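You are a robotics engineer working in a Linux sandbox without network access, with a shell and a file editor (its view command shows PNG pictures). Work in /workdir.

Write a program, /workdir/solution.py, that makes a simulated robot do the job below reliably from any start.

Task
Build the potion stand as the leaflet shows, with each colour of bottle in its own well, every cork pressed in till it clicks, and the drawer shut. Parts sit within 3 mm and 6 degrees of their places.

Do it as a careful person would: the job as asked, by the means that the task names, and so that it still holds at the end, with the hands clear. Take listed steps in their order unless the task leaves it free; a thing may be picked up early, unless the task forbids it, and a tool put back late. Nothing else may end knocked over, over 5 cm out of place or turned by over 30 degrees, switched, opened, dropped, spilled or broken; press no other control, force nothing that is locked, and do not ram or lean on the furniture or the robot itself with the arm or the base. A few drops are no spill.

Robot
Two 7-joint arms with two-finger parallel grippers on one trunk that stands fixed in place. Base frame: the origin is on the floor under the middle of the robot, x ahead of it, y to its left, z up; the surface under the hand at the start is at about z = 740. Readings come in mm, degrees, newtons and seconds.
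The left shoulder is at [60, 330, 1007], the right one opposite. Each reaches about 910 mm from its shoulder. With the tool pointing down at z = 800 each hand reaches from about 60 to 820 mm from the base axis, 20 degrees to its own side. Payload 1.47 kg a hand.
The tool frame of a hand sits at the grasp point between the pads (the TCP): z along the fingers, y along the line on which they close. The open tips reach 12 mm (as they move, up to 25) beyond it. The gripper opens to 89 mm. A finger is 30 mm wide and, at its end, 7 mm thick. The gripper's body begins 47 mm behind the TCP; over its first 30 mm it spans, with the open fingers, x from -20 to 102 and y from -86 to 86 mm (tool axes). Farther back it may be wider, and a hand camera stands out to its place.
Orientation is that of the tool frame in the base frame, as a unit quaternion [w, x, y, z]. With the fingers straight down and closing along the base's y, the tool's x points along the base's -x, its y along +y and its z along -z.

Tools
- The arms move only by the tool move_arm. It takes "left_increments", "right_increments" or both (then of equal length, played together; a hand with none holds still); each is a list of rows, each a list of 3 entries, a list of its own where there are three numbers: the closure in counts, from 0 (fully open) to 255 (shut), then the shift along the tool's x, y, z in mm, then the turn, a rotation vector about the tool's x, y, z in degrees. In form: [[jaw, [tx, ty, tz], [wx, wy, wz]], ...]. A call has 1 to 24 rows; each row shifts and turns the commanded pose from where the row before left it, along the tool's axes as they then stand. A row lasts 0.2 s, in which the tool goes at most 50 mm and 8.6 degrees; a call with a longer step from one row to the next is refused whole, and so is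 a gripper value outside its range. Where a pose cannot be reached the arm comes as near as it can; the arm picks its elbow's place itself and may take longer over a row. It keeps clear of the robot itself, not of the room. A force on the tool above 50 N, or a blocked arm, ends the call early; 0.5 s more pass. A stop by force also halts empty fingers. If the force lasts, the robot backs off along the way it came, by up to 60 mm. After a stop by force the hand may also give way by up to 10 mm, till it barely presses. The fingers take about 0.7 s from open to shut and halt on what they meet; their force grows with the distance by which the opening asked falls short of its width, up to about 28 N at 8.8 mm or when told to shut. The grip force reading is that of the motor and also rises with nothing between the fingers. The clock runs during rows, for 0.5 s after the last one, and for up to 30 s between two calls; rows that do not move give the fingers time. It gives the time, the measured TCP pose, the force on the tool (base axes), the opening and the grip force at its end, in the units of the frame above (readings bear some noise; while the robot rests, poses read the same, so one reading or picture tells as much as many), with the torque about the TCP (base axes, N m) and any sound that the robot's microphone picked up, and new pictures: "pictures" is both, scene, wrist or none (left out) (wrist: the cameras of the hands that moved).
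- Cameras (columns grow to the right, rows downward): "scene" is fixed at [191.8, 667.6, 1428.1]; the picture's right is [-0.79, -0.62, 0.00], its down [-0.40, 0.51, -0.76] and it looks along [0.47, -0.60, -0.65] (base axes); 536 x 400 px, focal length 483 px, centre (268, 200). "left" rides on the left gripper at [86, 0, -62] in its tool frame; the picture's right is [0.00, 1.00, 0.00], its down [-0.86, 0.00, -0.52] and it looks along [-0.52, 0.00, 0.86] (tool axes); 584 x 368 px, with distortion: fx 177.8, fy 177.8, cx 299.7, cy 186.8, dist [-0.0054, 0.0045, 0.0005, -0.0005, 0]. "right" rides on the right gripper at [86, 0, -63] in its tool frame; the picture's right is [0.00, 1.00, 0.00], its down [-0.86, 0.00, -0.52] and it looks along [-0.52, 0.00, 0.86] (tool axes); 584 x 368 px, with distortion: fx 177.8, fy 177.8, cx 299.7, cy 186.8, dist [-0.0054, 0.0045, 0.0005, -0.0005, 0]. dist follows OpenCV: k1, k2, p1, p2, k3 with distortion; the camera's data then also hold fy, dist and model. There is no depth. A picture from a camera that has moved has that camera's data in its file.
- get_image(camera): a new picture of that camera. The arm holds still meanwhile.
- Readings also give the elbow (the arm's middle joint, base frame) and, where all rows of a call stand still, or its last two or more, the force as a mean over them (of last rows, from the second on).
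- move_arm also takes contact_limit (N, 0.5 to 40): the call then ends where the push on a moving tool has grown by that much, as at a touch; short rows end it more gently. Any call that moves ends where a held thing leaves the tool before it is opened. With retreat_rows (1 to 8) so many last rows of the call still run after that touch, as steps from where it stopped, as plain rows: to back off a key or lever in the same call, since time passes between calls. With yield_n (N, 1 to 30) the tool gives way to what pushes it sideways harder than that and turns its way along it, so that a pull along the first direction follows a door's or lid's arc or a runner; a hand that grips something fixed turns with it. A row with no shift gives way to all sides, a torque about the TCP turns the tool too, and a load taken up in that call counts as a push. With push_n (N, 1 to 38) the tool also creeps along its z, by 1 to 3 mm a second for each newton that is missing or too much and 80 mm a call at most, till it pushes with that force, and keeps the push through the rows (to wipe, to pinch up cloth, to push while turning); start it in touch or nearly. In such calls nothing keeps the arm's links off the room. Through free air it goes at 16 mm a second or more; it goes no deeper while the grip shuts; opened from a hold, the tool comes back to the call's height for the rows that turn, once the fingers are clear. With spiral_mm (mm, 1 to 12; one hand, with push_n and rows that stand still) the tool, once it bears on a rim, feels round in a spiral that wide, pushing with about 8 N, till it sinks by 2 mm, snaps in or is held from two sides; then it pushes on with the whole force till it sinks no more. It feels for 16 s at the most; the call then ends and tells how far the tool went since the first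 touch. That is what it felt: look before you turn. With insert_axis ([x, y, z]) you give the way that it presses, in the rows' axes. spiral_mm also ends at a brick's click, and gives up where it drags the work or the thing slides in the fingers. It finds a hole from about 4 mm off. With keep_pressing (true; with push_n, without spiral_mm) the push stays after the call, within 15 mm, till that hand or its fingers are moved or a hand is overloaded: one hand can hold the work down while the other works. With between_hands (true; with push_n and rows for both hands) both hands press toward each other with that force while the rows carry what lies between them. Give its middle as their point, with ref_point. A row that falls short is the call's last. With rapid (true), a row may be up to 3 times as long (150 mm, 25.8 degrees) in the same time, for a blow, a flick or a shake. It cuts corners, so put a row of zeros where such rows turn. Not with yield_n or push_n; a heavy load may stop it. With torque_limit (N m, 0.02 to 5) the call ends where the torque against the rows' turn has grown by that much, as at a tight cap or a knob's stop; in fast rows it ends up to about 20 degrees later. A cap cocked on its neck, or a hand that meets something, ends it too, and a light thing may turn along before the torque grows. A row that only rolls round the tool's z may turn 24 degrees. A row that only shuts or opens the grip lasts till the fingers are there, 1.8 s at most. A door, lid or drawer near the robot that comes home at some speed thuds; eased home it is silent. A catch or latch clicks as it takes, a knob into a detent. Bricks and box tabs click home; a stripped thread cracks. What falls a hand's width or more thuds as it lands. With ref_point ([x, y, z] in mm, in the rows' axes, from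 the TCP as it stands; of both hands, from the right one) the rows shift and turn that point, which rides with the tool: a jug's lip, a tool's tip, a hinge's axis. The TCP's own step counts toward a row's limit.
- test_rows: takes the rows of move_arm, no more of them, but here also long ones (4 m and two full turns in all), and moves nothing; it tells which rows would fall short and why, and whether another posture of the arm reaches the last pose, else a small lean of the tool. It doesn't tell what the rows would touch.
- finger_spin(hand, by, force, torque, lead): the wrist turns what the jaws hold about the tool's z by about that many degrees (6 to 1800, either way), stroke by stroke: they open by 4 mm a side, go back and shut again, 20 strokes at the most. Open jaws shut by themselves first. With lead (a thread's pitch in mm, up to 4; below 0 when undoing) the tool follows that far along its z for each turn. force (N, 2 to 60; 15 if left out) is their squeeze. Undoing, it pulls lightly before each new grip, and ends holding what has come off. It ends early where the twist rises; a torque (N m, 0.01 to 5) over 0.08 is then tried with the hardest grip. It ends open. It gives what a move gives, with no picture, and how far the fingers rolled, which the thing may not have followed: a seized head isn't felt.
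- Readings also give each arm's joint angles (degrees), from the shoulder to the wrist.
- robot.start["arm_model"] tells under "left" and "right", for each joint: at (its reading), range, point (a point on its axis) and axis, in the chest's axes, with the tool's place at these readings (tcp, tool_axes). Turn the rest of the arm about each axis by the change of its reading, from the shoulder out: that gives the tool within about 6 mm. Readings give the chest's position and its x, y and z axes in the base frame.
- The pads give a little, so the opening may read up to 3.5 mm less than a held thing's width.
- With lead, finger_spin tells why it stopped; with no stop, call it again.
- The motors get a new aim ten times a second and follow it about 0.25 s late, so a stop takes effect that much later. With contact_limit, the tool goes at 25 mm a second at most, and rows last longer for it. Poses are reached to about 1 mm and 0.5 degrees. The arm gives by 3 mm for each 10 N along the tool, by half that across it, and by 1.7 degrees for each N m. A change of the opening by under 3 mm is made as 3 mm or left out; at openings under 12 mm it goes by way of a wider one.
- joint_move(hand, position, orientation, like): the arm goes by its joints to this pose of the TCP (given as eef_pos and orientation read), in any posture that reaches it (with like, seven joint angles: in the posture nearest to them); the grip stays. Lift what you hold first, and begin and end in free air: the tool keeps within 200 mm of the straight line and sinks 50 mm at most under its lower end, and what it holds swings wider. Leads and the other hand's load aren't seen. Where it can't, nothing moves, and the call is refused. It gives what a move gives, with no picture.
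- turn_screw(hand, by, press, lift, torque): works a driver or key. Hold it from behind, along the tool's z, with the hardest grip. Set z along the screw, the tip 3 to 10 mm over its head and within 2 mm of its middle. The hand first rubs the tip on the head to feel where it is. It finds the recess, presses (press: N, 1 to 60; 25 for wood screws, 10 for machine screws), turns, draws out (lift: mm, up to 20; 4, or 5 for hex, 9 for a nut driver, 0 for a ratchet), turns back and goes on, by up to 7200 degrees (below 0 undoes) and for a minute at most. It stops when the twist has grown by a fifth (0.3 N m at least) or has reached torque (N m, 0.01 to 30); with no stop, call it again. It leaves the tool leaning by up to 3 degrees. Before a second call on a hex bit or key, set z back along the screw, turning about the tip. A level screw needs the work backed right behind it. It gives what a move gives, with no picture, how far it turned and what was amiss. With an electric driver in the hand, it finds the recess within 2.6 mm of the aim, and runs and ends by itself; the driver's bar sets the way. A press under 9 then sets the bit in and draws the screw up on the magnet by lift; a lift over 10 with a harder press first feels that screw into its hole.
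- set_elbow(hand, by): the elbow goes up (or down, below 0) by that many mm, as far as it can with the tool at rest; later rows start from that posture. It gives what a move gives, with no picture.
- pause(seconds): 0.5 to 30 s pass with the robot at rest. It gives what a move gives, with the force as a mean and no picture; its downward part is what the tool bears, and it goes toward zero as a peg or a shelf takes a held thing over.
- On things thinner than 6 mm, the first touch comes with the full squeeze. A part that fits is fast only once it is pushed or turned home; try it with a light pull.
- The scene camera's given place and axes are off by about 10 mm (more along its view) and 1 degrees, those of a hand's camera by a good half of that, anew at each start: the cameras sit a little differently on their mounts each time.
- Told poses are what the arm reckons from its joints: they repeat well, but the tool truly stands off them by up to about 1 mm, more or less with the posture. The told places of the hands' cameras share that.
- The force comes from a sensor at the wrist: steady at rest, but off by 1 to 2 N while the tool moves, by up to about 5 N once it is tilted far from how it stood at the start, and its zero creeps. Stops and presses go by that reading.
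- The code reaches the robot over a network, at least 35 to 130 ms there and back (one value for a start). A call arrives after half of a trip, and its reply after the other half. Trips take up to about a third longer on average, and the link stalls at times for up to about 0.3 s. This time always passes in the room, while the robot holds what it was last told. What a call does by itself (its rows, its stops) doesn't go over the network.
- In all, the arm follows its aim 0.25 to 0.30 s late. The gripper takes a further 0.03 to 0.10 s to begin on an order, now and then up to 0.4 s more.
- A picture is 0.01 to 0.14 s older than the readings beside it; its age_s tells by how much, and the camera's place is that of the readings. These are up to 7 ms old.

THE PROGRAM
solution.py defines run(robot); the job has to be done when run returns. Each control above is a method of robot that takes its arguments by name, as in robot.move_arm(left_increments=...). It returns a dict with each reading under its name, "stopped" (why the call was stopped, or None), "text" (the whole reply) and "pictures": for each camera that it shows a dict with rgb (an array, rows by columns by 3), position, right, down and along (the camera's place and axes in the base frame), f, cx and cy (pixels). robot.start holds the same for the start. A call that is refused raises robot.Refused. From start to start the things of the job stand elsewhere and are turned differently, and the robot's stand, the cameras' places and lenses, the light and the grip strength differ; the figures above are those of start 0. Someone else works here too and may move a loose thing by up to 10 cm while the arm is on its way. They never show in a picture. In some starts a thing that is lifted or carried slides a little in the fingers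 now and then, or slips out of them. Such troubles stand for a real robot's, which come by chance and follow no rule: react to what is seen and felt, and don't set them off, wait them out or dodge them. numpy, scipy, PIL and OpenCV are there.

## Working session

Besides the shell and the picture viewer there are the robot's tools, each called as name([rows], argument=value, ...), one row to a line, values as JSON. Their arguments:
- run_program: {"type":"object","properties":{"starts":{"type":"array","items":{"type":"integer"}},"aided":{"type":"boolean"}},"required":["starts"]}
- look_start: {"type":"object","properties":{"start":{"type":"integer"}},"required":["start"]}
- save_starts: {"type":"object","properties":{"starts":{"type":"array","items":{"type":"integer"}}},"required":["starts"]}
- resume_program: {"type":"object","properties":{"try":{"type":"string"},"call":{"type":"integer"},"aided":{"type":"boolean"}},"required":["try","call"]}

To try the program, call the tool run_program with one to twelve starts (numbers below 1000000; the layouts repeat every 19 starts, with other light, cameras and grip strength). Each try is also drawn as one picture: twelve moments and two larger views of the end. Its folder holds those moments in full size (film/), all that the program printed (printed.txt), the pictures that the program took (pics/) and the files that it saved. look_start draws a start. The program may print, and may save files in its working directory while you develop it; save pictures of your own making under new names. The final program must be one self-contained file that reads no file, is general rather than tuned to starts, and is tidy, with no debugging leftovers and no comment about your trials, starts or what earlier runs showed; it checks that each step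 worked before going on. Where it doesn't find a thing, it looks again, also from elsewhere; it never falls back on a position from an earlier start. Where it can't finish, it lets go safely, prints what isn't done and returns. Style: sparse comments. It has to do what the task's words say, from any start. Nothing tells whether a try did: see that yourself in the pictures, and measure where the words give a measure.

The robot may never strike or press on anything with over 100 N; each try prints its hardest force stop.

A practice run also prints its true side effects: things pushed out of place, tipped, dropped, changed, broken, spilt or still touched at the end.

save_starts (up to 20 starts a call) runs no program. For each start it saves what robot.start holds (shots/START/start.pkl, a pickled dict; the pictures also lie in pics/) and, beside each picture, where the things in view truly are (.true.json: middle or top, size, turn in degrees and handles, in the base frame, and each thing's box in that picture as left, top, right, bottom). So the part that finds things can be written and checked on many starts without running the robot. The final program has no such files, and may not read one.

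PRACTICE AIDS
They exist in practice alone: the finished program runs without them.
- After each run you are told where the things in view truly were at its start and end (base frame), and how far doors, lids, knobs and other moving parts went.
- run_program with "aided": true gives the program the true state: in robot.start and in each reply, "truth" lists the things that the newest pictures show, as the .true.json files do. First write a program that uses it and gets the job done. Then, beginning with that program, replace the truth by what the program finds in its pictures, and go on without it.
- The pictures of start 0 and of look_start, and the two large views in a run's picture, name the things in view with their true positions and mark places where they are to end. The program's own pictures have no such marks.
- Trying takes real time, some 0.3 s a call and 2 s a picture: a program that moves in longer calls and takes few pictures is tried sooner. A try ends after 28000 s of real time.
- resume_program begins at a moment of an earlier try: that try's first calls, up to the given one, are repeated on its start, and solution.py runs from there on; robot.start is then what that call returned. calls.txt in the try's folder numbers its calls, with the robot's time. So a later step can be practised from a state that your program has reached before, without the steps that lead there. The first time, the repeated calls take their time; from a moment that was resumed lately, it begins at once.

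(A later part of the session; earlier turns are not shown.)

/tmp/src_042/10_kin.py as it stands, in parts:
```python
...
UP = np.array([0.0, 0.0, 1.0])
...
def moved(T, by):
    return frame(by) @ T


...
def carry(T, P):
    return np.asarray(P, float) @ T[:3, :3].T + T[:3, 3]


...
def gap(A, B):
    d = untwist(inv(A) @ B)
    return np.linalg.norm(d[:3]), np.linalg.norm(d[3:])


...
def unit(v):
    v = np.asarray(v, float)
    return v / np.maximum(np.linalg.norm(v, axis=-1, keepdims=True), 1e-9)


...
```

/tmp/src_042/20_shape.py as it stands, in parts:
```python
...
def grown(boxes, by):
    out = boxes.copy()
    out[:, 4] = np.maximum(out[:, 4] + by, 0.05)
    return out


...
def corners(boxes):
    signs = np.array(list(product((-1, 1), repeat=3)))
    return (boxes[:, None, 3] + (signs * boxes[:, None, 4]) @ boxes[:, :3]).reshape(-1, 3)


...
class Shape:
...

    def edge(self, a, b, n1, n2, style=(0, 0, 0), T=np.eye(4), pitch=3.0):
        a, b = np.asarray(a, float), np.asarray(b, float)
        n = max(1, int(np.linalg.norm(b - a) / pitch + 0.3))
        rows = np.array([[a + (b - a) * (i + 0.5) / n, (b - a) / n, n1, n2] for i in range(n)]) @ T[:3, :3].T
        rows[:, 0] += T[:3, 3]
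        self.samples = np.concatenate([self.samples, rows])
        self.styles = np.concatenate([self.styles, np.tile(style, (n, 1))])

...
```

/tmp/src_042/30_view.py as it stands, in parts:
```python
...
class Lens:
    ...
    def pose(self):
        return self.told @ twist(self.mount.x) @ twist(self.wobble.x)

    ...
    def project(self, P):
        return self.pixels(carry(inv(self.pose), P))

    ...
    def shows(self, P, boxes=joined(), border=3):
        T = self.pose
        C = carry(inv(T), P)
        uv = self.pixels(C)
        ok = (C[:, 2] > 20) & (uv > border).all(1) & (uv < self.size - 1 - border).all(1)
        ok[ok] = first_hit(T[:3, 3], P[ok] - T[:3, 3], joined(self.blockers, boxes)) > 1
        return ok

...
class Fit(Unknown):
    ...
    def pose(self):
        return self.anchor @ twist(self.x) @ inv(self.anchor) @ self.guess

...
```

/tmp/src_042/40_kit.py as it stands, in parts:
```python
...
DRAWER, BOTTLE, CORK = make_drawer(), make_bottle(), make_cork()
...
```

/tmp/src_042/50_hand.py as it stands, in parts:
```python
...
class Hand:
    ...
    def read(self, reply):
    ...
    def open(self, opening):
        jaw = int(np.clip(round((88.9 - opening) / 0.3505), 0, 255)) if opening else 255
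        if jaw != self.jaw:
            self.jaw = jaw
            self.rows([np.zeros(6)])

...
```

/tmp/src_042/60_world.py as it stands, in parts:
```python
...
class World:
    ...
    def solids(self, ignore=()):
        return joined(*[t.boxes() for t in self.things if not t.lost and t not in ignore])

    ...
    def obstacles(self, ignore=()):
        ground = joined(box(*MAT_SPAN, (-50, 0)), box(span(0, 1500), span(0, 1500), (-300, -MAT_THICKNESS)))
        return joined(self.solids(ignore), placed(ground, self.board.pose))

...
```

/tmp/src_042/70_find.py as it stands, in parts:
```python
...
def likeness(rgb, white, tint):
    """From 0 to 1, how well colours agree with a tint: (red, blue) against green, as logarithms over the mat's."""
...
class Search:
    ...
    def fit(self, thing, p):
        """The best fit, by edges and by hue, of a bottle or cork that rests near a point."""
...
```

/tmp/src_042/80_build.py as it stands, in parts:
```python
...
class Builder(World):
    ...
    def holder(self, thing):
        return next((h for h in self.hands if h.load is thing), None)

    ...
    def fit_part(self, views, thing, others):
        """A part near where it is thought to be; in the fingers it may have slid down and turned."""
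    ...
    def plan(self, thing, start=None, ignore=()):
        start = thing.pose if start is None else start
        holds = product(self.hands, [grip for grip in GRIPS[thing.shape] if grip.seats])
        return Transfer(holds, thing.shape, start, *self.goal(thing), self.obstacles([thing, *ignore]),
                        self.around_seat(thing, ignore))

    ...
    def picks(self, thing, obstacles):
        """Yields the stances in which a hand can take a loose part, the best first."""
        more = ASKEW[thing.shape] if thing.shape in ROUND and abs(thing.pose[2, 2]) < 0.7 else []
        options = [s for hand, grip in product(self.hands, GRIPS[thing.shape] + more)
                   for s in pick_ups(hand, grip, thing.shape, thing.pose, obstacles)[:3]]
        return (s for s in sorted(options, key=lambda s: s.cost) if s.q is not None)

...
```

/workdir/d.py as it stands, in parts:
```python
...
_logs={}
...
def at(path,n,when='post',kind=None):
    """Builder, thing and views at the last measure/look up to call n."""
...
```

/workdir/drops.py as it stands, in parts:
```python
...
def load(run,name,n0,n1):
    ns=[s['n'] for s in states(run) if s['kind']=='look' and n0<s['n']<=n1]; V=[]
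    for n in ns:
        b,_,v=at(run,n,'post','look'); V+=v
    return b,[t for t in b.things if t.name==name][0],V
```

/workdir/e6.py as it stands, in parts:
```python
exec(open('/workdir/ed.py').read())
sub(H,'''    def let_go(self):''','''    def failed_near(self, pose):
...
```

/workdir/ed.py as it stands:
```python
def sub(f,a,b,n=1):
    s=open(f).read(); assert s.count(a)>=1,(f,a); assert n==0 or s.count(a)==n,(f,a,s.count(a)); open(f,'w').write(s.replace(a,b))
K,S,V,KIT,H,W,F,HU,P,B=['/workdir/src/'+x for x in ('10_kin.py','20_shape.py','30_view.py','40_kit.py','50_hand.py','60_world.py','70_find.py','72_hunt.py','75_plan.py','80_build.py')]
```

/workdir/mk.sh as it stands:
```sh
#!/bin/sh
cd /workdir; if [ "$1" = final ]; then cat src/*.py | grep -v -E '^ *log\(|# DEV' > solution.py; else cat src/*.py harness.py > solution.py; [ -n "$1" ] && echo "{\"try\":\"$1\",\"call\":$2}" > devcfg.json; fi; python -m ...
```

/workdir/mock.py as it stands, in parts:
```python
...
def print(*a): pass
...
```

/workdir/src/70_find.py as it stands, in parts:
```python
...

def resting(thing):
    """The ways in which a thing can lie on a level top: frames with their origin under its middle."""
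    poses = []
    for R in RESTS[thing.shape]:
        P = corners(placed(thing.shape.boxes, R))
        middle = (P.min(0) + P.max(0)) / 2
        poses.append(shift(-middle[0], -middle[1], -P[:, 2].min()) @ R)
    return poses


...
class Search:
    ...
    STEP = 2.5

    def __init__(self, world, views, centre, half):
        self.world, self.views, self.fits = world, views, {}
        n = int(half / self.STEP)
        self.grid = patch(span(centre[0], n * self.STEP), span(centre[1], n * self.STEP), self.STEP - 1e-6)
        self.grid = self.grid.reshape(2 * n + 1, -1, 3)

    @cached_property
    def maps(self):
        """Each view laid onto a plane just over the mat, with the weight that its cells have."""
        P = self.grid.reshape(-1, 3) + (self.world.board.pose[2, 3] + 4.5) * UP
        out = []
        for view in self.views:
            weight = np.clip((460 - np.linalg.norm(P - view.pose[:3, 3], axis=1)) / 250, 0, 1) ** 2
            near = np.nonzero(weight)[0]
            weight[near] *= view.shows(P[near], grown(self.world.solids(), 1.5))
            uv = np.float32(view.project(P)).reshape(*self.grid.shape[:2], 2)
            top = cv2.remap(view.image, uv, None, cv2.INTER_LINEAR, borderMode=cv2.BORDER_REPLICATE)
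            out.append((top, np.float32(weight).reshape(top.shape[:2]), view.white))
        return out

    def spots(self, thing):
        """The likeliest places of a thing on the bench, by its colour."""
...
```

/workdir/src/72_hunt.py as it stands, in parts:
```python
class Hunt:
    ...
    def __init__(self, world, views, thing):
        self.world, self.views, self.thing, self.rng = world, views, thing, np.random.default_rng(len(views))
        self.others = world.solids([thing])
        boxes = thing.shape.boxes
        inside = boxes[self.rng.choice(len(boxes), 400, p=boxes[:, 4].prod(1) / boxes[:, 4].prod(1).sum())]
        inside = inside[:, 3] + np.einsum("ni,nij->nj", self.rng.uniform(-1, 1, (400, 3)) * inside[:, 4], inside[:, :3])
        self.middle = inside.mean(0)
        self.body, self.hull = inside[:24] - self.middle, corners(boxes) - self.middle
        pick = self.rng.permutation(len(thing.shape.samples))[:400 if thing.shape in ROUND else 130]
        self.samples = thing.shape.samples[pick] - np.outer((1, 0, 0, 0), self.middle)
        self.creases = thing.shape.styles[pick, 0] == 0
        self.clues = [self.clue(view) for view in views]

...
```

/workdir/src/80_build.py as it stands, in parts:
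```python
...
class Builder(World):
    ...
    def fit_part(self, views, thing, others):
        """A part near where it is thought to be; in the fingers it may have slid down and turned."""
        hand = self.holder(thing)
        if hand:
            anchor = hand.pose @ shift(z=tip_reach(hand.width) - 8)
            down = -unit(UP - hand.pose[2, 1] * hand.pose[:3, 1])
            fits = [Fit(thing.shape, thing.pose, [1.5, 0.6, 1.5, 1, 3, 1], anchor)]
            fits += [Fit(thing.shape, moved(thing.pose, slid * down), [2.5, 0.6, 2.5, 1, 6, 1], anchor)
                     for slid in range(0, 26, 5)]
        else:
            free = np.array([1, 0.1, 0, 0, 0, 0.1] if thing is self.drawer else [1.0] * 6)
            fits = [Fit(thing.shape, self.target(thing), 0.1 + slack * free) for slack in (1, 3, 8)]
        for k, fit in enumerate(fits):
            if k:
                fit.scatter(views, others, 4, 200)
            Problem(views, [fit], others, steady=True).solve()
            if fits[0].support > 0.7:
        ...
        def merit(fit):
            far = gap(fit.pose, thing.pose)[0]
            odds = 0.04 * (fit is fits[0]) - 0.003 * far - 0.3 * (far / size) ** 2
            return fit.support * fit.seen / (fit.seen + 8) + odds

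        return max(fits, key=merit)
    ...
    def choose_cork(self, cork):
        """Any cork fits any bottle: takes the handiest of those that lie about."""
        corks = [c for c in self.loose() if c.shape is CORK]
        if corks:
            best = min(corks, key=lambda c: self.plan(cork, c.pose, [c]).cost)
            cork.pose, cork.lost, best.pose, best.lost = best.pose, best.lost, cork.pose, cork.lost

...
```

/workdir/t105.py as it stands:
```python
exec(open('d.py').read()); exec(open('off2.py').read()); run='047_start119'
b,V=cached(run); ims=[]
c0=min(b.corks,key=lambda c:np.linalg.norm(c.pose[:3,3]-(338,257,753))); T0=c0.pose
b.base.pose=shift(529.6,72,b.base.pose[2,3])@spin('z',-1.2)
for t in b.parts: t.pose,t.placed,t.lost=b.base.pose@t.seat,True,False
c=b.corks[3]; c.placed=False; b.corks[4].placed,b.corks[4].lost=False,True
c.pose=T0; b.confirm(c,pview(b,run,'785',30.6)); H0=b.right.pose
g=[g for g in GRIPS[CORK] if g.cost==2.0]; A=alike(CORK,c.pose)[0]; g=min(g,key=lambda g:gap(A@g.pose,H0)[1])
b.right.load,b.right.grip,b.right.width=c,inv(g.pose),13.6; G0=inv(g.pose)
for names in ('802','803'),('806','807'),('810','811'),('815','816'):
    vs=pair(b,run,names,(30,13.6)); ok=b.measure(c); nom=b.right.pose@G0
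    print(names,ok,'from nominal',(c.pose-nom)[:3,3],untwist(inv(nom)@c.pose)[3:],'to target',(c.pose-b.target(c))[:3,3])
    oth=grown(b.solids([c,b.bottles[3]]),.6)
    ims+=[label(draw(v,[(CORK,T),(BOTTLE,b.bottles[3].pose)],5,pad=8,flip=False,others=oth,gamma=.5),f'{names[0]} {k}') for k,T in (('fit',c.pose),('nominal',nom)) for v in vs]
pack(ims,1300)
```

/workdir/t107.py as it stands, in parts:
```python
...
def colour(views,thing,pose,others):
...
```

View /workdir/v/a.png

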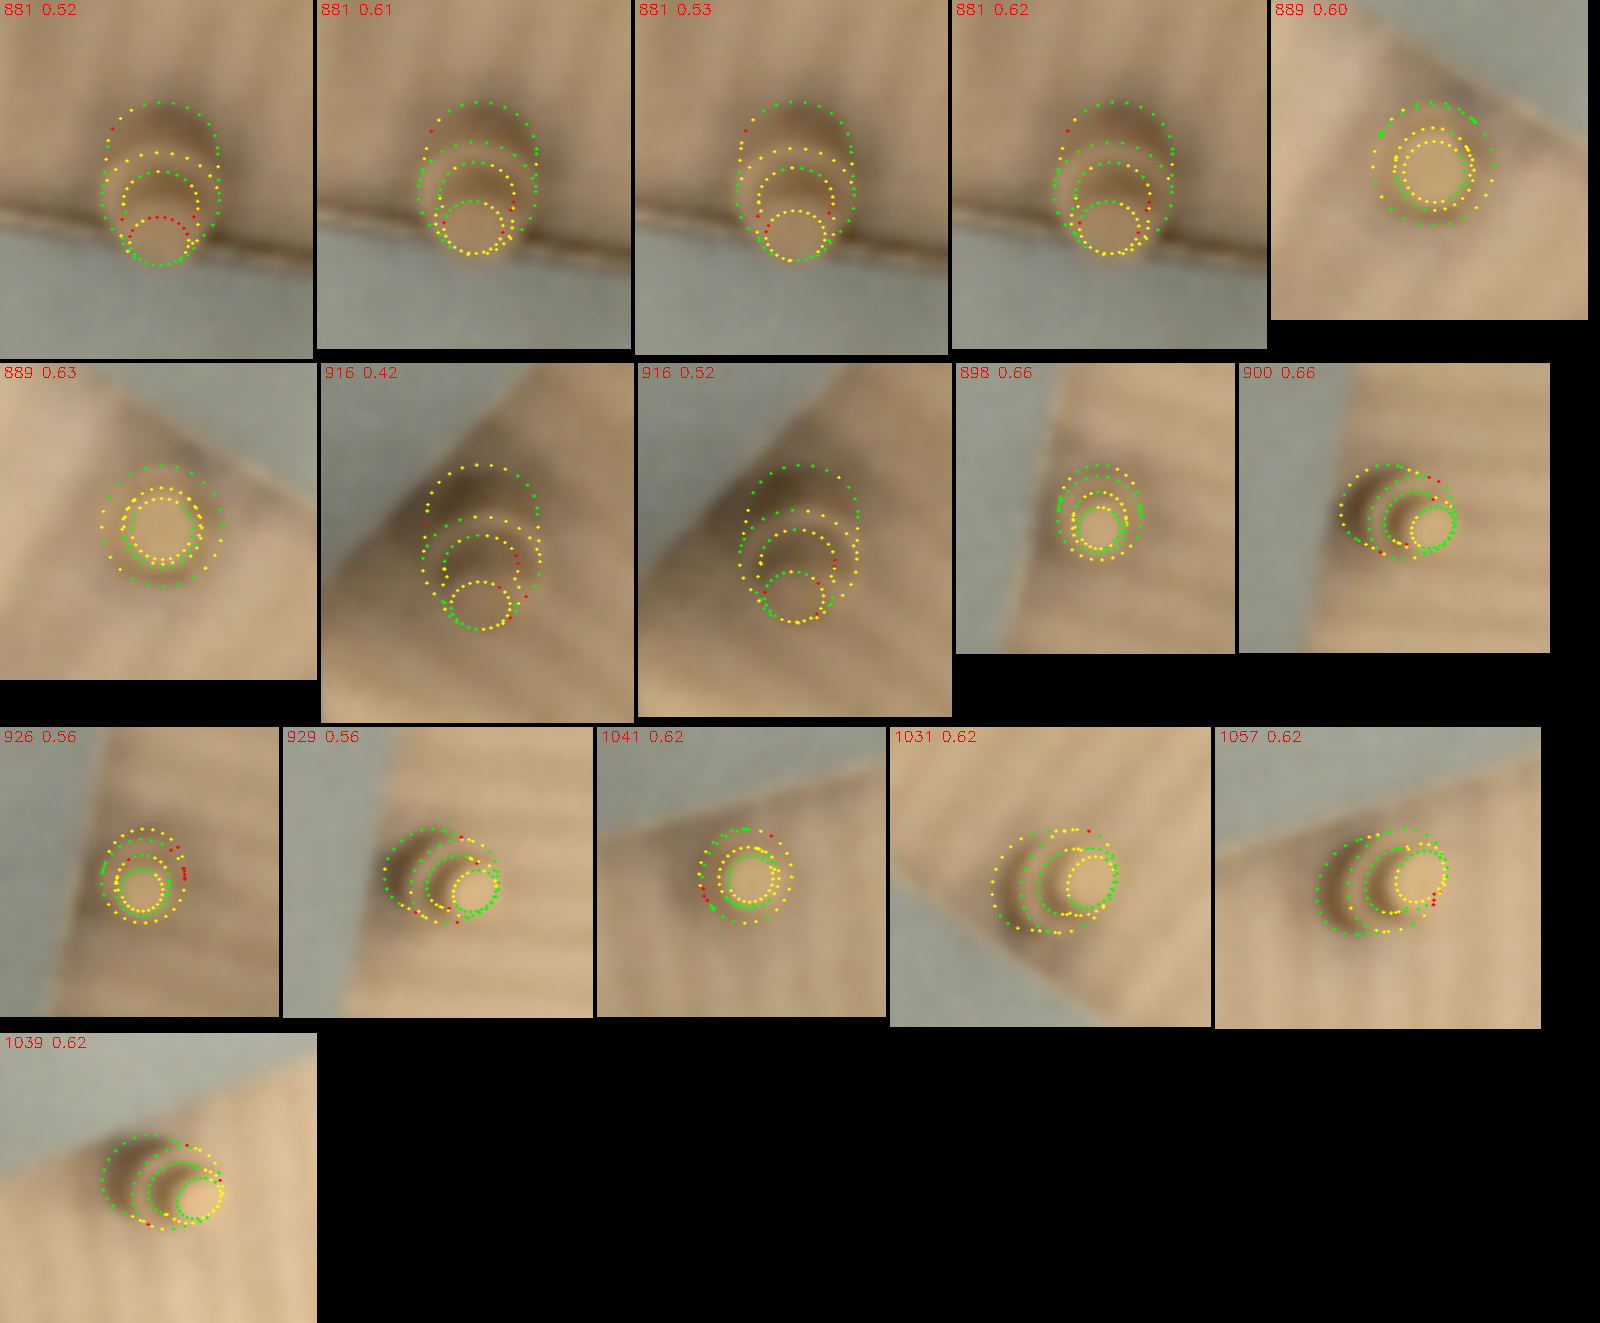

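```bash
cd /workdir && sed -n 96,137p src/20_shape.py && python - <<'EOF'
exec(open('/workdir/ed.py').read())
sub(S,'''    def edge(self, a, b, n1, n2, style''','''    @cached_property
    def filling(self):
        """Points strewn evenly through the boxes."""
        rng, volumes = np.random.default_rng(0), self.boxes[:, 4].prod(1)
        boxes = self.boxes[rng.choice(len(volumes), 400, p=volumes / volumes.sum())]
        return boxes[:, 3] + np.einsum("ni,nij->nj", rng.uniform(-1, 1, (400, 3)) * boxes[:, 4], boxes[:, :3])

    def edge(self, a, b, n1, n2, style''')
sub(HU,'''        boxes = thing.shape.boxes
        inside = boxes[self.rng.choice(len(boxes), 400, p=boxes[:, 4].prod(1) / boxes[:, 4].prod(1).sum())]
        inside = inside[:, 3] + np.einsum("ni,nij->nj", self.rng.uniform(-1, 1, (400, 3)) * inside[:, 4], inside[:, :3])
        self.middle = inside.mean(0)
        self.body, self.hull = inside[:24] - self.middle, corners(boxes) - self.middle
''','''        self.middle = thing.shape.filling.mean(0)
        self.body, self.hull = thing.shape.filling[:24] - self.middle, corners(thing.shape.boxes) - self.middle
''')
sub(F,'''def resting(thing):''','''def colouring(views, thing, pose, others):
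    """From 0 to 1, how much of what the views would show of a thing in this pose has its colour."""
    P, likes = carry(pose, thing.shape.filling), []
    for view in views:
        u, v = np.rint(view.project(P[view.shows(P, others)])).astype(int).T
        likes.extend(likeness(view.image[v, u], view.white, thing.tint))
    return sum(likes) / (len(likes) + 12)


def resting(thing):''')
sub(B,'for slid in range(0, 26, 5)]','for slid in range(-5, 26, 5)]')
sub(B,'''            return fit.support * fit.seen / (fit.seen + 8) + odds
''','''            colour = thing.shape is CORK and fit.support > 0 and colouring(views, thing, fit.pose, others)
            return fit.support * fit.seen / (fit.seen + 8) + odds + colour
''')
sub(B,'''            best = min(corks, key=lambda c: self.plan(cork, c.pose, [c]).cost)
''','''            best = min(corks, key=lambda c: min(self.plan(cork, c.pose, [c]).cost,
                                                99 - any(self.picks(c, self.obstacles([c])))))
''')
EOF
OMP_NUM_THREADS=1 python t105.py
```

```text
    def rim(self, outline, z, up=1, style=(0, 0, 0), T=np.eye(4)):
        """A loop of edges round a face; anticlockwise for a solid, clockwise for a hole. With no up it is painted."""
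        for a, b in zip(outline, outline[1:] + outline[:1]):
            wall = unit((b[1] - a[1], a[0] - b[0], 0))
            self.edge((*a, z), (*b, z), (0, 0, up) if up else wall, wall, style, T)

    def prism(self, outline, z, style=(0, 0, 0), T=np.eye(4)):
        self.rim(outline, z[0], -1, style, T)
        self.rim(outline, z[1], 1, style, T)
        for a, b, c in zip(outline[-1:] + outline[:-1], outline, outline[1:] + outline[:1]):
            n1, n2 = unit((b[1] - a[1], a[0] - b[0], 0)), unit((c[1] - b[1], b[0] - c[0], 0))
            if np.cross(n1, n2)[2] > 0.5:
                self.edge((*b, z[0]), (*b, z[1]), n1, n2, (0, style[1], 0), T)

    def lathe(self, profile, marks=(), T=np.eye(4), n=24):
        """A solid of revolution from (radius, height) pairs; marks are painted rings."""
        profile = np.array(profile, float)
        slope = np.diff(profile, axis=0)
        normals = unit(np.c_[slope[:, 1], -slope[:, 0]])
        half = np.pi / n

        def at(rz, a):
            return rz[0] * np.cos(a), rz[0] * np.sin(a), rz[1]

        for a in np.arange(n) * 2 * half:
            for p, q, m in zip(profile, profile[1:], normals):
                if abs(m[0]) > 0.3:
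                    self.edge(at(p, a), at(q, a), at(m, a - half), at(m, a + half), (1, 0, 0), T)
            rings = list(zip(profile[1:], normals, normals[1:])) + [(p, (1, 0), (1, 0)) for p in marks]
            for p, m1, m2 in rings:
                smooth = 0.7 < np.dot(m1, m2) < 1
                chord = (p[0] / np.cos(half), p[1])
                self.edge(at(chord, a - half), at(chord, a + half), at(m1, a), at(m2, a), (smooth, 0, 0), T)


def compound(parts):
    """One rigid shape out of (shape, pose) pairs."""
    s = Shape(*[placed(shape.boxes, T) for shape, T in parts])
    s.samples = np.concatenate([shape.samples @ T[:3, :3].T + np.outer((1, 0, 0, 0), T[:3, 3]) for shape, T in parts])
    s.styles = np.concatenate([shape.styles for shape, _ in parts])
    return s
confirm 0.67 33 [-0.2  0.4 -0.  -0.1 -0.1  0.8]
  part [56 55 55 54 35 34 42 34]
measure 0.68 1259 0.57 45 [-0.2 -0.2  0.2  0.  -0.   0.1] [-0.5  0.3 -0.1 -0.  -3.2 -0.5]
 ('802', '803') True from nominal [-1.09 -0.43 -0.64] [-0.48  3.21 -0.04] to target [-0.78  0.   37.2 ]
  part [53 65 64 64 63 48  0 48]
measure 0.68 1403 0.55 41 [-0.2 -0.2  0.2  0.  -0.   0. ] [ 0.2  0.2  0.2 -0.  -0.1 -0. ]
 ('806', '807') True from nominal [-0.94 -0.63 -0.51] [-0.5   3.27 -0.06] to target [ 0.32  0.76 12.61]
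  part [65 60 65 66 46 45 50 54]
measure 0.68 1369 0.68 40 [ 0.1 -0.1  0.2  0.  -0.   0.1] [ 0.1  0.1 -0.2 -0.  -0.   0. ]
 ('810', '811') True from nominal [-1.08 -0.75 -0.45] [-0.47  3.28 -0.07] to target [-4.62 -0.36 16.96]
  part [59 59 62 62 57 56 56 41]
measure 0.69 1403 0.59 41 [-0.  -0.1  0.4  0.   0.   0.1] [ 0.4  0.2 -0.  -0.   0.3  0.3]
 ('815', '816') True from nominal [-1.07 -0.83 -0.09] [-0.22  3.01 -0.1 ] to target [-3.91  0.33  9.06]
```

```bash
cd /workdir && cat > t111.py <<'EOF'
exec(open('d.py').read())
log=lambda *a:None
R=pickle.load(open('/tmp/corks0.pkl','rb'))+pickle.load(open('/tmp/corks1.pkl','rb'))
R=[r for r in R if r['run']>='032' and (r['post']-r['target'])[2,3]>6]
R.sort(key=lambda r:r['run']); R=R[::2]
if sys.argv[1]=='old': colouring=lambda *a:0
rng=np.random.default_rng(1); res=[]; last=None
for r in R:
    if r['run']!=last: _logs.clear(); last=r['run']
    b,t,V=at(r['run'],r['n'],kind='measure'); hand=b.holder(t); true=t.pose
    others=grown(b.solids([t]),.6); row=[]
    down = -unit(UP - hand.pose[2, 1] * hand.pose[:3, 1]); fwd=np.cross(down,hand.pose[:3,1])
    for d,f in (4,rng.normal()*1.5),(8,rng.normal()*2),(-5,rng.normal()*3):
        t.pose=moved(true,-d*down+f*fwd); fit=b.fit_part(V,t,others); row.append(gap(fit.pose,true)[0])
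    res.append(row)
res=np.array(res); print(sys.argv[1],len(res),'off by >2:',(res>2).sum(0),'>3.5:',(res>3.5).sum(0))
EOF
(OMP_NUM_THREADS=1 timeout 570 python t111.py old > /tmp/c0.txt 2>&1 &  OMP_NUM_THREADS=1 timeout 570 python t111.py new > /tmp/c1.txt 2>&1; wait); tail -n 3 /tmp/c0.txt /tmp/c1.txt
```

```text
==> /tmp/c0.txt <==
 old 153 off by >2: [2 5 6] >3.5: [1 2 3]

==> /tmp/c1.txt <==
 new 153 off by >2: [3 3 4] >3.5: [1 1 1]
```

```bash
cd /workdir && ./mk.sh final && awk 'length>120' solution.py; python unused.py; cp solution.py /tmp/final_048.py; rm -rf /tmp/src_048; cp -r src /tmp/src_048; grep -n "open(\|pickle\|log(" solution.py | grep -v "hand.open\|taker.open\|self.open\|np.log\|def open"
```

```text
undefined set()
```

run_program(starts=[119,125,126,127,128,129,130,131], aided=false)

```text
start 119: the program ran to its end; ended at 1418 s after 1044 calls; force stops 0; side effects: none; picture: runs/049_start119/film.png
truly, at the start (base frame, mm): potion stand base middle [529.0, 72.0, 757.0], turned -91.0 degrees; stepped side middle [561.0, 207.0, 830.0], turned -1.0 degrees; stepped side middle [556.0, -63.0, 830.0], turned -1.0 degrees; three-well shelf middle [378.0, -185.0, 760.0], turned -91.0 degrees; two-well shelf middle [453.0, -186.0, 760.0], turned -91.0 degrees; potions sign middle [603.0, -184.0, 766.0], turned -91.0 degrees; herb drawer middle [520.0, -143.0, 762.0], turned -95.0 degrees; potion bottle middle [453.0, 195.0, 769.0], turned -25.0 degrees; potion bottle middle [414.0, 283.0, 769.0], turned -132.0 degrees; potion bottle middle [542.0, 335.0, 769.0], turned 174.0 degrees; potion bottle middle [567.0, 390.0, 769.0], turned -99.0 degrees; potion bottle middle [376.0, 428.0, 769.0], turned -162.0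 degrees; cork middle [338.0, 257.0, 753.0], turned 35.0 degrees; cork middle [497.0, 249.0, 753.0], turned -14.0 degrees; cork middle [638.0, 391.0, 754.0], turned -85.0 degrees; cork middle [578.0, 442.0, 750.0], turned 69.0 degrees
truly, at the end (base frame, mm): potion stand base middle [531.0, 72.0, 757.0], turned -91.0 degrees; stepped side middle [533.0, 134.0, 836.0], turned -1.0 degrees; stepped side middle [530.0, 10.0, 836.0], turned -1.0 degrees; three-well shelf middle [503.0, 72.0, 799.0], turned -91.0 degrees; two-well shelf middle [545.0, 71.0, 839.0], turned -91.0 degrees; potions sign middle [574.0, 71.0, 917.0], turned -91.0 degrees; herb drawer middle [497.0, 72.0, 776.0], turned -91.0 degrees; potion bottle middle [505.0, 108.0, 821.0], turned -107.0 degrees; potion bottle middle [504.0, 72.0, 821.0], turned 83.0 degrees; potion bottle middle [503.0, 36.0, 821.0], turned -69.0 degrees; potion bottle middle [546.0, 91.0, 861.0], turned -45.0 degrees; potion bottle middle [545.0, 51.0, 861.0], turned -1.0 degrees; cork middle [505.0, 108.0, 847.0], turned -164.0 degrees; cork middle [546.0, 91.0, 887.0], turned -144.0 degrees; cork middle [504.0, 72.0, 847.0], turned -125.0 degrees; cork middle [504.0, 35.0, 854.0], turned 126.0 degrees
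the cork of the blue bottle is turned otherwise than was thought
the cork of the blue bottle doesn't sit right
Not in place: cork of the blue bottle

start 125: the program ran to its end; ended at 1263 s after 866 calls; force stops 0; side effects: none; picture: runs/049_start125/film.png
truly, at the start (base frame, mm): potion stand base middle [490.0, -7.0, 757.0], turned -90.0 degrees; stepped side middle [520.0, 128.0, 830.0], turned 0.0 degrees; stepped side middle [520.0, -142.0, 830.0], turned 0.0 degrees; three-well shelf middle [345.0, -267.0, 760.0], turned -90.0 degrees; two-well shelf middle [420.0, -267.0, 760.0], turned -90.0 degrees; potions sign middle [570.0, -262.0, 766.0], turned -90.0 degrees; herb drawer middle [658.0, -295.0, 762.0], turned 163.0 degrees; potion bottle middle [298.0, 392.0, 751.0], turned -180.0 degrees; potion bottle middle [522.0, 262.0, 769.0], turned -119.0 degrees; potion bottle middle [504.0, 324.0, 769.0], turned 167.0 degrees; potion bottle middle [434.0, 380.0, 751.0], turned 5.0 degrees; potion bottle middle [401.0, 207.0, 769.0], turned -144.0 degrees; cork middle [363.0, 344.0, 753.0], turned 158.0 degrees; cork middle [431.0, 295.0, 753.0], turned 36.0 degrees; cork middle [451.0, 192.0, 753.0], turned -151.0 degrees; cork middle [554.0, 303.0, 753.0], turned 27.0 degrees
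truly, at the end (base frame, mm): potion stand base middle [492.0, -7.0, 757.0], turned -90.0 degrees; stepped side middle [492.0, 55.0, 836.0], turned 0.0 degrees; stepped side middle [492.0, -69.0, 836.0], turned 0.0 degrees; three-well shelf middle [464.0, -6.0, 799.0], turned -90.0 degrees; two-well shelf middle [506.0, -7.0, 839.0], turned -90.0 degrees; potions sign middle [534.0, -7.0, 917.0], turned -90.0 degrees; herb drawer middle [458.0, -6.0, 776.0], turned -90.0 degrees; potion bottle middle [464.0, 29.0, 821.0], turned 93.0 degrees; potion bottle middle [465.0, -6.0, 821.0], turned -13.0 degrees; potion bottle middle [465.0, -42.0, 821.0], turned -72.0 degrees; potion bottle middle [507.0, 13.0, 861.0], turned -138.0 degrees; potion bottle middle [507.0, -27.0, 861.0], turned 59.0 degrees; cork middle [507.0, 13.0, 887.0], turned -142.0 degrees; cork middle [465.0, -42.0, 847.0], turned -173.0 degrees; cork middle [507.0, -27.0, 887.0], turned -147.0 degrees; cork middle [465.0, -6.0, 847.0], turned -172.0 degrees
The potion stand is built.

start 126: the program ran to its end; ended at 1373 s after 965 calls; force stops 0; side effects: none; picture: runs/049_start126/film.png
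truly, at the start (base frame, mm): potion stand base middle [625.0, -13.0, 757.0], turned -88.0 degrees; stepped side middle [651.0, 123.0, 830.0], turned 2.0 degrees; stepped side middle [660.0, -147.0, 830.0], turned 2.0 degrees; three-well shelf middle [489.0, -278.0, 760.0], turned -88.0 degrees; two-well shelf middle [564.0, -275.0, 760.0], turned -88.0 degrees; potions sign middle [714.0, -265.0, 766.0], turned -88.0 degrees; herb drawer middle [639.0, -268.0, 762.0], turned -88.0 degrees; potion bottle middle [545.0, 151.0, 769.0], turned 117.0 degrees; potion bottle middle [767.0, 254.0, 769.0], turned 0.0 degrees; potion bottle middle [485.0, 184.0, 769.0], turned -69.0 degrees; potion bottle middle [380.0, 316.0, 752.0], turned 87.0 degrees; potion bottle middle [495.0, 329.0, 769.0], turned -176.0 degrees; cork middle [428.0, 133.0, 753.0], turned -74.0 degrees; cork middle [503.0, 264.0, 753.0], turned -11.0 degrees; cork middle [545.0, 312.0, 754.0], turned -83.0 degrees; cork middle [464.0, 258.0, 753.0], turned -35.0 degrees
truly, at the end (base frame, mm): potion stand base middle [628.0, -13.0, 757.0], turned -88.0 degrees; stepped side middle [627.0, 50.0, 836.0], turned 2.0 degrees; stepped side middle [631.0, -75.0, 836.0], turned 2.0 degrees; three-well shelf middle [601.0, -13.0, 799.0], turned -88.0 degrees; two-well shelf middle [643.0, -12.0, 839.0], turned -88.0 degrees; potions sign middle [671.0, -11.0, 917.0], turned -88.0 degrees; herb drawer middle [594.0, -14.0, 776.0], turned -88.0 degrees; potion bottle middle [600.0, 22.0, 821.0], turned 168.0 degrees; potion bottle middle [601.0, -13.0, 821.0], turned 7.0 degrees; potion bottle middle [603.0, -49.0, 821.0], turned -46.0 degrees; potion bottle middle [643.0, 8.0, 861.0], turned -15.0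 degrees; potion bottle middle [644.0, -32.0, 861.0], turned 84.0 degrees; cork middle [601.0, -13.0, 847.0], turned -165.0 degrees; cork middle [643.0, 8.0, 887.0], turned 166.0 degrees; cork middle [600.0, 22.0, 847.0], turned -148.0 degrees; cork middle [644.0, -32.0, 887.0], turned 141.0 degrees
the two-well shelf slipped out of the right hand
the red bottle isn't where it was
the cork of the blue bottle has shifted too far in the fingers
The potion stand is built.

start 127: the program ran to its end; ended at 1248 s after 871 calls; force stops 0; side effects: none; picture: runs/049_start127/film.png
truly, at the start (base frame, mm): potion stand base middle [490.0, -7.0, 757.0], turned -90.0 degrees; stepped side middle [520.0, 128.0, 830.0], turned 0.0 degrees; stepped side middle [520.0, -142.0, 830.0], turned 0.0 degrees; three-well shelf middle [345.0, -267.0, 760.0], turned -90.0 degrees; two-well shelf middle [420.0, -267.0, 760.0], turned -90.0 degrees; potions sign middle [570.0, -262.0, 766.0], turned -90.0 degrees; herb drawer middle [495.0, -262.0, 762.0], turned -90.0 degrees; potion bottle middle [466.0, 213.0, 769.0], turned -132.0 degrees; potion bottle middle [265.0, 113.0, 752.0], turned 91.0 degrees; potion bottle middle [491.0, 337.0, 769.0], turned -17.0 degrees; potion bottle middle [627.0, 258.0, 769.0], turned -75.0 degrees; potion bottle middle [410.0, 205.0, 769.0], turned 46.0 degrees; cork middle [580.0, 212.0, 753.0], turned 14.0 degrees; cork middle [628.0, 370.0, 748.0], turned 151.0 degrees; cork middle [260.0, 149.0, 747.0], turned -18.0 degrees; cork middle [366.0, 339.0, 753.0], turned 19.0 degrees
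truly, at the end (base frame, mm): potion stand base middle [494.0, -7.0, 757.0], turned -90.0 degrees; stepped side middle [494.0, 55.0, 836.0], turned 0.0 degrees; stepped side middle [494.0, -69.0, 836.0], turned 0.0 degrees; three-well shelf middle [466.0, -6.0, 799.0], turned -90.0 degrees; two-well shelf middle [508.0, -7.0, 839.0], turned -90.0 degrees; potions sign middle [536.0, -7.0, 917.0], turned -90.0 degrees; herb drawer middle [460.0, -6.0, 776.0], turned -90.0 degrees; potion bottle middle [466.0, 30.0, 821.0], turned 128.0 degrees; potion bottle middle [467.0, -6.0, 821.0], turned -74.0 degrees; potion bottle middle [467.0, -42.0, 821.0], turned 114.0 degrees; potion bottle middle [507.0, 13.0, 861.0], turned -34.0 degrees; potion bottle middle [508.0, -27.0, 861.0], turned -110.0 degrees; cork middle [507.0, 13.0, 887.0], turned 179.0 degrees; cork middle [508.0, -27.0, 887.0], turned -135.0 degrees; cork middle [467.0, -6.0, 847.0], turned 12.0 degrees; cork middle [467.0, -42.0, 847.0], turned -169.0 degrees
the cork of the pink bottle isn't where it was
The potion stand is built.

start 128: the program ran to its end; ended at 2134 s after 1387 calls; force stops 0; side effects: none; picture: runs/049_start128/film.png
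truly, at the start (base frame, mm): potion stand base middle [601.0, 87.0, 757.0], turned -88.0 degrees; stepped side middle [627.0, 223.0, 830.0], turned 2.0 degrees; stepped side middle [635.0, -47.0, 830.0], turned 2.0 degrees; three-well shelf middle [464.0, -177.0, 760.0], turned -88.0 degrees; two-well shelf middle [539.0, -175.0, 760.0], turned -88.0 degrees; potions sign middle [689.0, -165.0, 766.0], turned -88.0 degrees; herb drawer middle [774.0, -177.0, 762.0], turned -14.0 degrees; potion bottle middle [527.0, 211.0, 769.0], turned -136.0 degrees; potion bottle middle [367.0, 356.0, 751.0], turned -85.0 degrees; potion bottle middle [665.0, 389.0, 769.0], turned -106.0 degrees; potion bottle middle [604.0, 340.0, 769.0], turned 59.0 degrees; potion bottle middle [691.0, 283.0, 769.0], turned 78.0 degrees; cork middle [464.0, 414.0, 753.0], turned -12.0 degrees; cork middle [672.0, 345.0, 753.0], turned -151.0 degrees; cork middle [556.0, 421.0, 753.0], turned 10.0 degrees; cork middle [640.0, 247.0, 753.0], turned 8.0 degrees
truly, at the end (base frame, mm): potion stand base middle [603.0, 87.0, 757.0], turned -88.0 degrees; stepped side middle [601.0, 148.0, 836.0], turned 2.0 degrees; stepped side middle [605.0, 24.0, 836.0], turned 2.0 degrees; three-well shelf middle [575.0, 85.0, 799.0], turned -88.0 degrees; two-well shelf middle [617.0, 87.0, 839.0], turned -88.0 degrees; potions sign middle [645.0, 88.0, 917.0], turned -88.0 degrees; herb drawer middle [846.0, -169.0, 762.0], turned -15.0 degrees; potion bottle middle [575.0, 121.0, 821.0], turned -82.0 degrees; potion bottle middle [576.0, 85.0, 821.0], turned 70.0 degrees; potion bottle middle [577.0, 49.0, 821.0], turned -26.0 degrees; potion bottle middle [617.0, 106.0, 861.0], turned 16.0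 degrees; potion bottle middle [618.0, 66.0, 861.0], turned 125.0 degrees; cork middle [617.0, 106.0, 887.0], turned -146.0 degrees; cork middle [575.0, 121.0, 847.0], turned 117.0 degrees; cork middle [576.0, 85.0, 847.0], turned -144.0 degrees; cork middle [577.0, 49.0, 847.0], turned -143.0 degrees
the fingers missed the drawer
Not in place: drawer

start 129: the program ran to its end; ended at 1283 s after 905 calls; force stops 0; side effects: none; picture: runs/049_start129/film.png
truly, at the start (base frame, mm): potion stand base middle [561.0, 39.0, 757.0], turned -90.0 degrees; stepped side middle [591.0, 174.0, 830.0], turned 0.0 degrees; stepped side middle [590.0, -96.0, 830.0], turned 0.0 degrees; three-well shelf middle [415.0, -221.0, 760.0], turned -90.0 degrees; two-well shelf middle [490.0, -221.0, 760.0], turned -90.0 degrees; potions sign middle [640.0, -216.0, 766.0], turned -90.0 degrees; herb drawer middle [567.0, -267.0, 762.0], turned -91.0 degrees; potion bottle middle [507.0, 357.0, 769.0], turned 61.0 degrees; potion bottle middle [654.0, 229.0, 769.0], turned 71.0 degrees; potion bottle middle [496.0, 189.0, 769.0], turned 172.0 degrees; potion bottle middle [410.0, 417.0, 763.0], turned -80.0 degrees; potion bottle middle [516.0, 292.0, 769.0], turned -15.0 degrees; cork middle [335.0, 197.0, 747.0], turned 93.0 degrees; cork middle [478.0, 417.0, 747.0], turned -21.0 degrees; cork middle [317.0, 80.0, 747.0], turned -135.0 degrees; cork middle [365.0, 304.0, 753.0], turned 70.0 degrees
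truly, at the end (base frame, mm): potion stand base middle [563.0, 38.0, 757.0], turned -90.0 degrees; stepped side middle [563.0, 100.0, 836.0], turned 0.0 degrees; stepped side middle [563.0, -24.0, 836.0], turned 0.0 degrees; three-well shelf middle [535.0, 38.0, 799.0], turned -90.0 degrees; two-well shelf middle [577.0, 38.0, 839.0], turned -90.0 degrees; potions sign middle [606.0, 38.0, 917.0], turned -90.0 degrees; herb drawer middle [529.0, 38.0, 776.0], turned -90.0 degrees; potion bottle middle [536.0, 74.0, 821.0], turned -20.0 degrees; potion bottle middle [536.0, 37.0, 821.0], turned 99.0 degrees; potion bottle middle [536.0, 1.0, 821.0], turned -45.0 degrees; potion bottle middle [577.0, 58.0, 861.0], turned 76.0 degrees; potion bottle middle [578.0, 18.0, 861.0], turned 90.0 degrees; cork middle [578.0, 18.0, 887.0], turned -159.0 degrees; cork middle [536.0, 74.0, 847.0], turned -160.0 degrees; cork middle [577.0, 58.0, 887.0], turned -176.0 degrees; cork middle [536.0, 1.0, 847.0], turned -148.0 degrees
the drawer slipped out of the right hand
the red bottle isn't where it was
The potion stand is built.

start 130: the program ran to its end; ended at 1210 s after 860 calls; force stops 0; side effects: none; picture: runs/049_start130/film.png
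truly, at the start (base frame, mm): potion stand base middle [537.0, -118.0, 757.0], turned -91.0 degrees; stepped side middle [569.0, 17.0, 830.0], turned -1.0 degrees; stepped side middle [565.0, -253.0, 830.0], turned -1.0 degrees; three-well shelf middle [389.0, -376.0, 760.0], turned -91.0 degrees; two-well shelf middle [464.0, -377.0, 760.0], turned -91.0 degrees; potions sign middle [614.0, -374.0, 766.0], turned -91.0 degrees; herb drawer middle [546.0, -418.0, 762.0], turned 104.0 degrees; potion bottle middle [455.0, 49.0, 769.0], turned -14.0 degrees; potion bottle middle [309.0, 95.0, 751.0], turned 90.0 degrees; potion bottle middle [490.0, 230.0, 769.0], turned -69.0 degrees; potion bottle middle [398.0, 280.0, 751.0], turned 4.0 degrees; potion bottle middle [603.0, 150.0, 769.0], turned 175.0 degrees; cork middle [498.0, 134.0, 753.0], turned 109.0 degrees; cork middle [348.0, 118.0, 753.0], turned 59.0 degrees; cork middle [426.0, 211.0, 753.0], turned 35.0 degrees; cork middle [439.0, 11.0, 753.0], turned 88.0 degrees
truly, at the end (base frame, mm): potion stand base middle [539.0, -117.0, 757.0], turned -91.0 degrees; stepped side middle [540.0, -55.0, 836.0], turned -1.0 degrees; stepped side middle [538.0, -179.0, 836.0], turned -1.0 degrees; three-well shelf middle [511.0, -116.0, 799.0], turned -91.0 degrees; two-well shelf middle [553.0, -117.0, 839.0], turned -91.0 degrees; potions sign middle [581.0, -117.0, 917.0], turned -91.0 degrees; herb drawer middle [505.0, -116.0, 776.0], turned -91.0 degrees; potion bottle middle [512.0, -80.0, 821.0], turned -36.0 degrees; potion bottle middle [512.0, -116.0, 821.0], turned -108.0 degrees; potion bottle middle [512.0, -152.0, 821.0], turned -80.0 degrees; potion bottle middle [554.0, -96.0, 861.0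], turned -159.0 degrees; potion bottle middle [554.0, -137.0, 861.0], turned 159.0 degrees; cork middle [512.0, -116.0, 847.0], turned 166.0 degrees; cork middle [554.0, -96.0, 887.0], turned 159.0 degrees; cork middle [554.0, -137.0, 887.0], turned 27.0 degrees; cork middle [512.0, -152.0, 847.0], turned 164.0 degrees
the blue bottle isn't where it was
The potion stand is built.

start 131: the program ran to its end; ended at 1064 s after 637 calls; force stops 0; side effects: none; picture: runs/049_start131/film.png
truly, at the start (base frame, mm): potion stand base middle [588.0, 52.0, 757.0], turned -90.0 degrees; stepped side middle [619.0, 187.0, 830.0], turned 0.0 degrees; stepped side middle [617.0, -83.0, 830.0], turned 0.0 degrees; three-well shelf middle [441.0, -207.0, 760.0], turned -90.0 degrees; two-well shelf middle [516.0, -207.0, 760.0], turned -90.0 degrees; potions sign middle [666.0, -204.0, 766.0], turned -90.0 degrees; herb drawer middle [591.0, -203.0, 762.0], turned -90.0 degrees; potion bottle middle [533.0, 205.0, 769.0], turned 103.0 degrees; potion bottle middle [555.0, 384.0, 769.0], turned 32.0 degrees; potion bottle middle [708.0, 300.0, 769.0], turned 32.0 degrees; potion bottle middle [360.0, 396.0, 751.0], turned 99.0 degrees; potion bottle middle [350.0, 263.0, 751.0], turned 90.0 degrees; cork middle [498.0, 163.0, 753.0], turned 100.0 degrees; cork middle [668.0, 280.0, 753.0], turned 78.0 degrees; cork middle [654.0, 340.0, 753.0], turned -135.0 degrees; cork middle [404.0, 168.0, 753.0], turned -148.0 degrees
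truly, at the end (base frame, mm): potion stand base middle [619.0, 19.0, 757.0], turned -99.0 degrees; stepped side middle [629.0, 80.0, 836.0], turned -9.0 degrees; stepped side middle [610.0, -42.0, 836.0], turned -9.0 degrees; three-well shelf middle [441.0, -207.0, 760.0], turned -90.0 degrees; two-well shelf middle [516.0, -208.0, 760.0], turned -90.0 degrees; potions sign middle [666.0, -204.0, 766.0], turned -90.0 degrees; herb drawer middle [591.0, -203.0, 762.0], turned -90.0 degrees; potion bottle middle [533.0, 205.0, 769.0], turned 103.0 degrees; potion bottle middle [555.0, 384.0, 769.0], turned 32.0 degrees; potion bottle middle [708.0, 300.0, 769.0], turned 32.0 degrees; potion bottle middle [360.0, 396.0, 751.0], turned 99.0 degrees; potion bottle middle [350.0, 263.0, 751.0], turned 90.0 degrees; cork middle [500.0, 163.0, 754.0], turned 10.0 degrees; cork middle [667.0, 280.0, 754.0], turned 168.0 degrees; cork middle [653.0, 340.0, 754.0], turned 135.0 degrees; cork middle [404.0, 167.0, 754.0], turned -58.0 degrees
the left side slipped out of the left hand
the left side isn't to be found
the left side isn't to be found
the left side isn't to be found
the stand has been moved
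Not in place: left side, three-well shelf, two-well shelf, sign, drawer, yellow bottle, pink bottle, green bottle, red bottle, blue bottle, cork of the yellow bottle, cork of the pink bottle, cork of the green bottle, cork of the red bottle, cork of the blue bottle
```

```bash
cd /workdir && cmp solution.py /tmp/final_048.py && echo same; ls runs/049_start131 runs/049_start131/film; ls runs/049_start131/pics/*.png | wc -l; sed -n 60,175p runs/049_start131/calls.txt | cut -c1-120 | awk '{printf "%s | ", $0} END {print ""}'
```

```text
same
runs/049_start131:
calls.txt
film
film.png
pics
printed.txt
solution.py

runs/049_start131/film:
00_0s.png
01_39s.png
02_72s.png
03_97s.png
04_141s.png
05_224s.png
06_324s.png
07_471s.png
08_677s.png
09_794s.png
10_928s.png
11_1064s.png
122
60 84.1 s move_arm | 61 84.3 s get_image | 62 86.4 s joint_move | 63 88.1 s joint_move | 64 90.5 s joint_move | 65 92.2 s joint_move | 66 93.5 s pause | 67 95.3 s joint_move | 68 97.0 s joint_move | 69 98.8 s joint_move | 70 100.5 s joint_move | 71 102.4 s joint_move | 72 104.1 s joint_move | 73 105.2 s pause | 74 105.4 s get_image | 75 107.2 s joint_move | 76 109.0 s joint_move | 77 110.7 s joint_move | 78 112.3 s joint_move | 79 114.0 s joint_move | 80 115.7 s joint_move | 81 116.8 s pause | 82 117.0 s get_image | 83 119.3 s joint_move | 84 120.9 s move_arm | 85 121.1 s get_image | 86 123.6 s joint_move | 87 126.0 s joint_move | 88 127.7 s move_arm | 89 127.8 s get_image | 90 129.8 s joint_move | 91 132.0 s joint_move | 92 133.1 s pause | 93 135.0 s joint_move | 94 136.8 s joint_move | 95 138.5 s joint_move | 96 141.0 s joint_move | 97 142.1 s pause | 98 142.2 s get_image | 99 144.2 s joint_move | 100 146.7 s joint_move | 101 148.5 s joint_move | 102 150.4 s joint_move | 103 152.2 s joint_move |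 104 154.0 s joint_move | 105 155.1 s pause | 106 155.2 s get_image | 107 157.0 s joint_move | 108 158.2 s pause | 109 158.3 s get_image | 110 160.2 s joint_move | 111 162.0 s joint_move | 112 163.8 s joint_move | 113 165.7 s joint_move | 114 167.7 s joint_move | 115 169.5 s joint_move | 116 170.6 s pause | 117 170.8 s get_image | 118 202.0 s move_arm | 119 203.9 s joint_move | 120 205.7 s joint_move | 121 207.5 s joint_move | 122 209.2 s joint_move | 123 211.0 s joint_move | 124 212.8 s joint_move | 125 214.5 s joint_move | 126 216.0 s move_arm | 127 216.1 s get_image | 128 217.1 s move_arm | 129 219.0 s move_arm | 130 220.1 s move_arm | 131 221.8 s move_arm | 132 223.1 s move_arm | 133 224.2 s joint_move | 134 225.2 s move_arm | 135 226.8 s pause | 136 228.6 s move_arm | 137 230.3 s joint_move | 138 232.1 s joint_move | 139 233.8 s joint_move | 140 235.5 s joint_move | 141 237.2 s joint_move | 142 239.0 s joint_move | 143 240.1 s pause | 144 240.2 s get_image | 145 242.2 s joint_move | 146 244.0 s joint_move | 147 245.8 s joint_move | 148 247.7 s joint_move | 149 249.6 s joint_move | 150 251.4 s joint_move | 151 252.7 s move_arm | 152 252.8 s get_image | 153 254.6 s joint_move | 154 255.7 s move_arm | 155 255.8 s get_image | 156 257.3 s joint_move | 157 258.6 s joint_move | 158 259.8 s pause | 159 259.9 s get_image | 160 275.1 s joint_move | 161 276.9 s joint_move | 162 278.8 s joint_move | 163 280.6 s joint_move | 164 282.5 s joint_move | 165 283.7 s pause | 166 283.8 s get_image | 167 285.7 s joint_move | 168 287.5 s joint_move | 169 289.4 s joint_move | 170 291.2 s joint_move | 171 293.0 s joint_move | 172 294.8 s joint_move | 173 295.9 s move_arm | 174 296.0 s get_image | 175 297.8 s joint_move | 
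```

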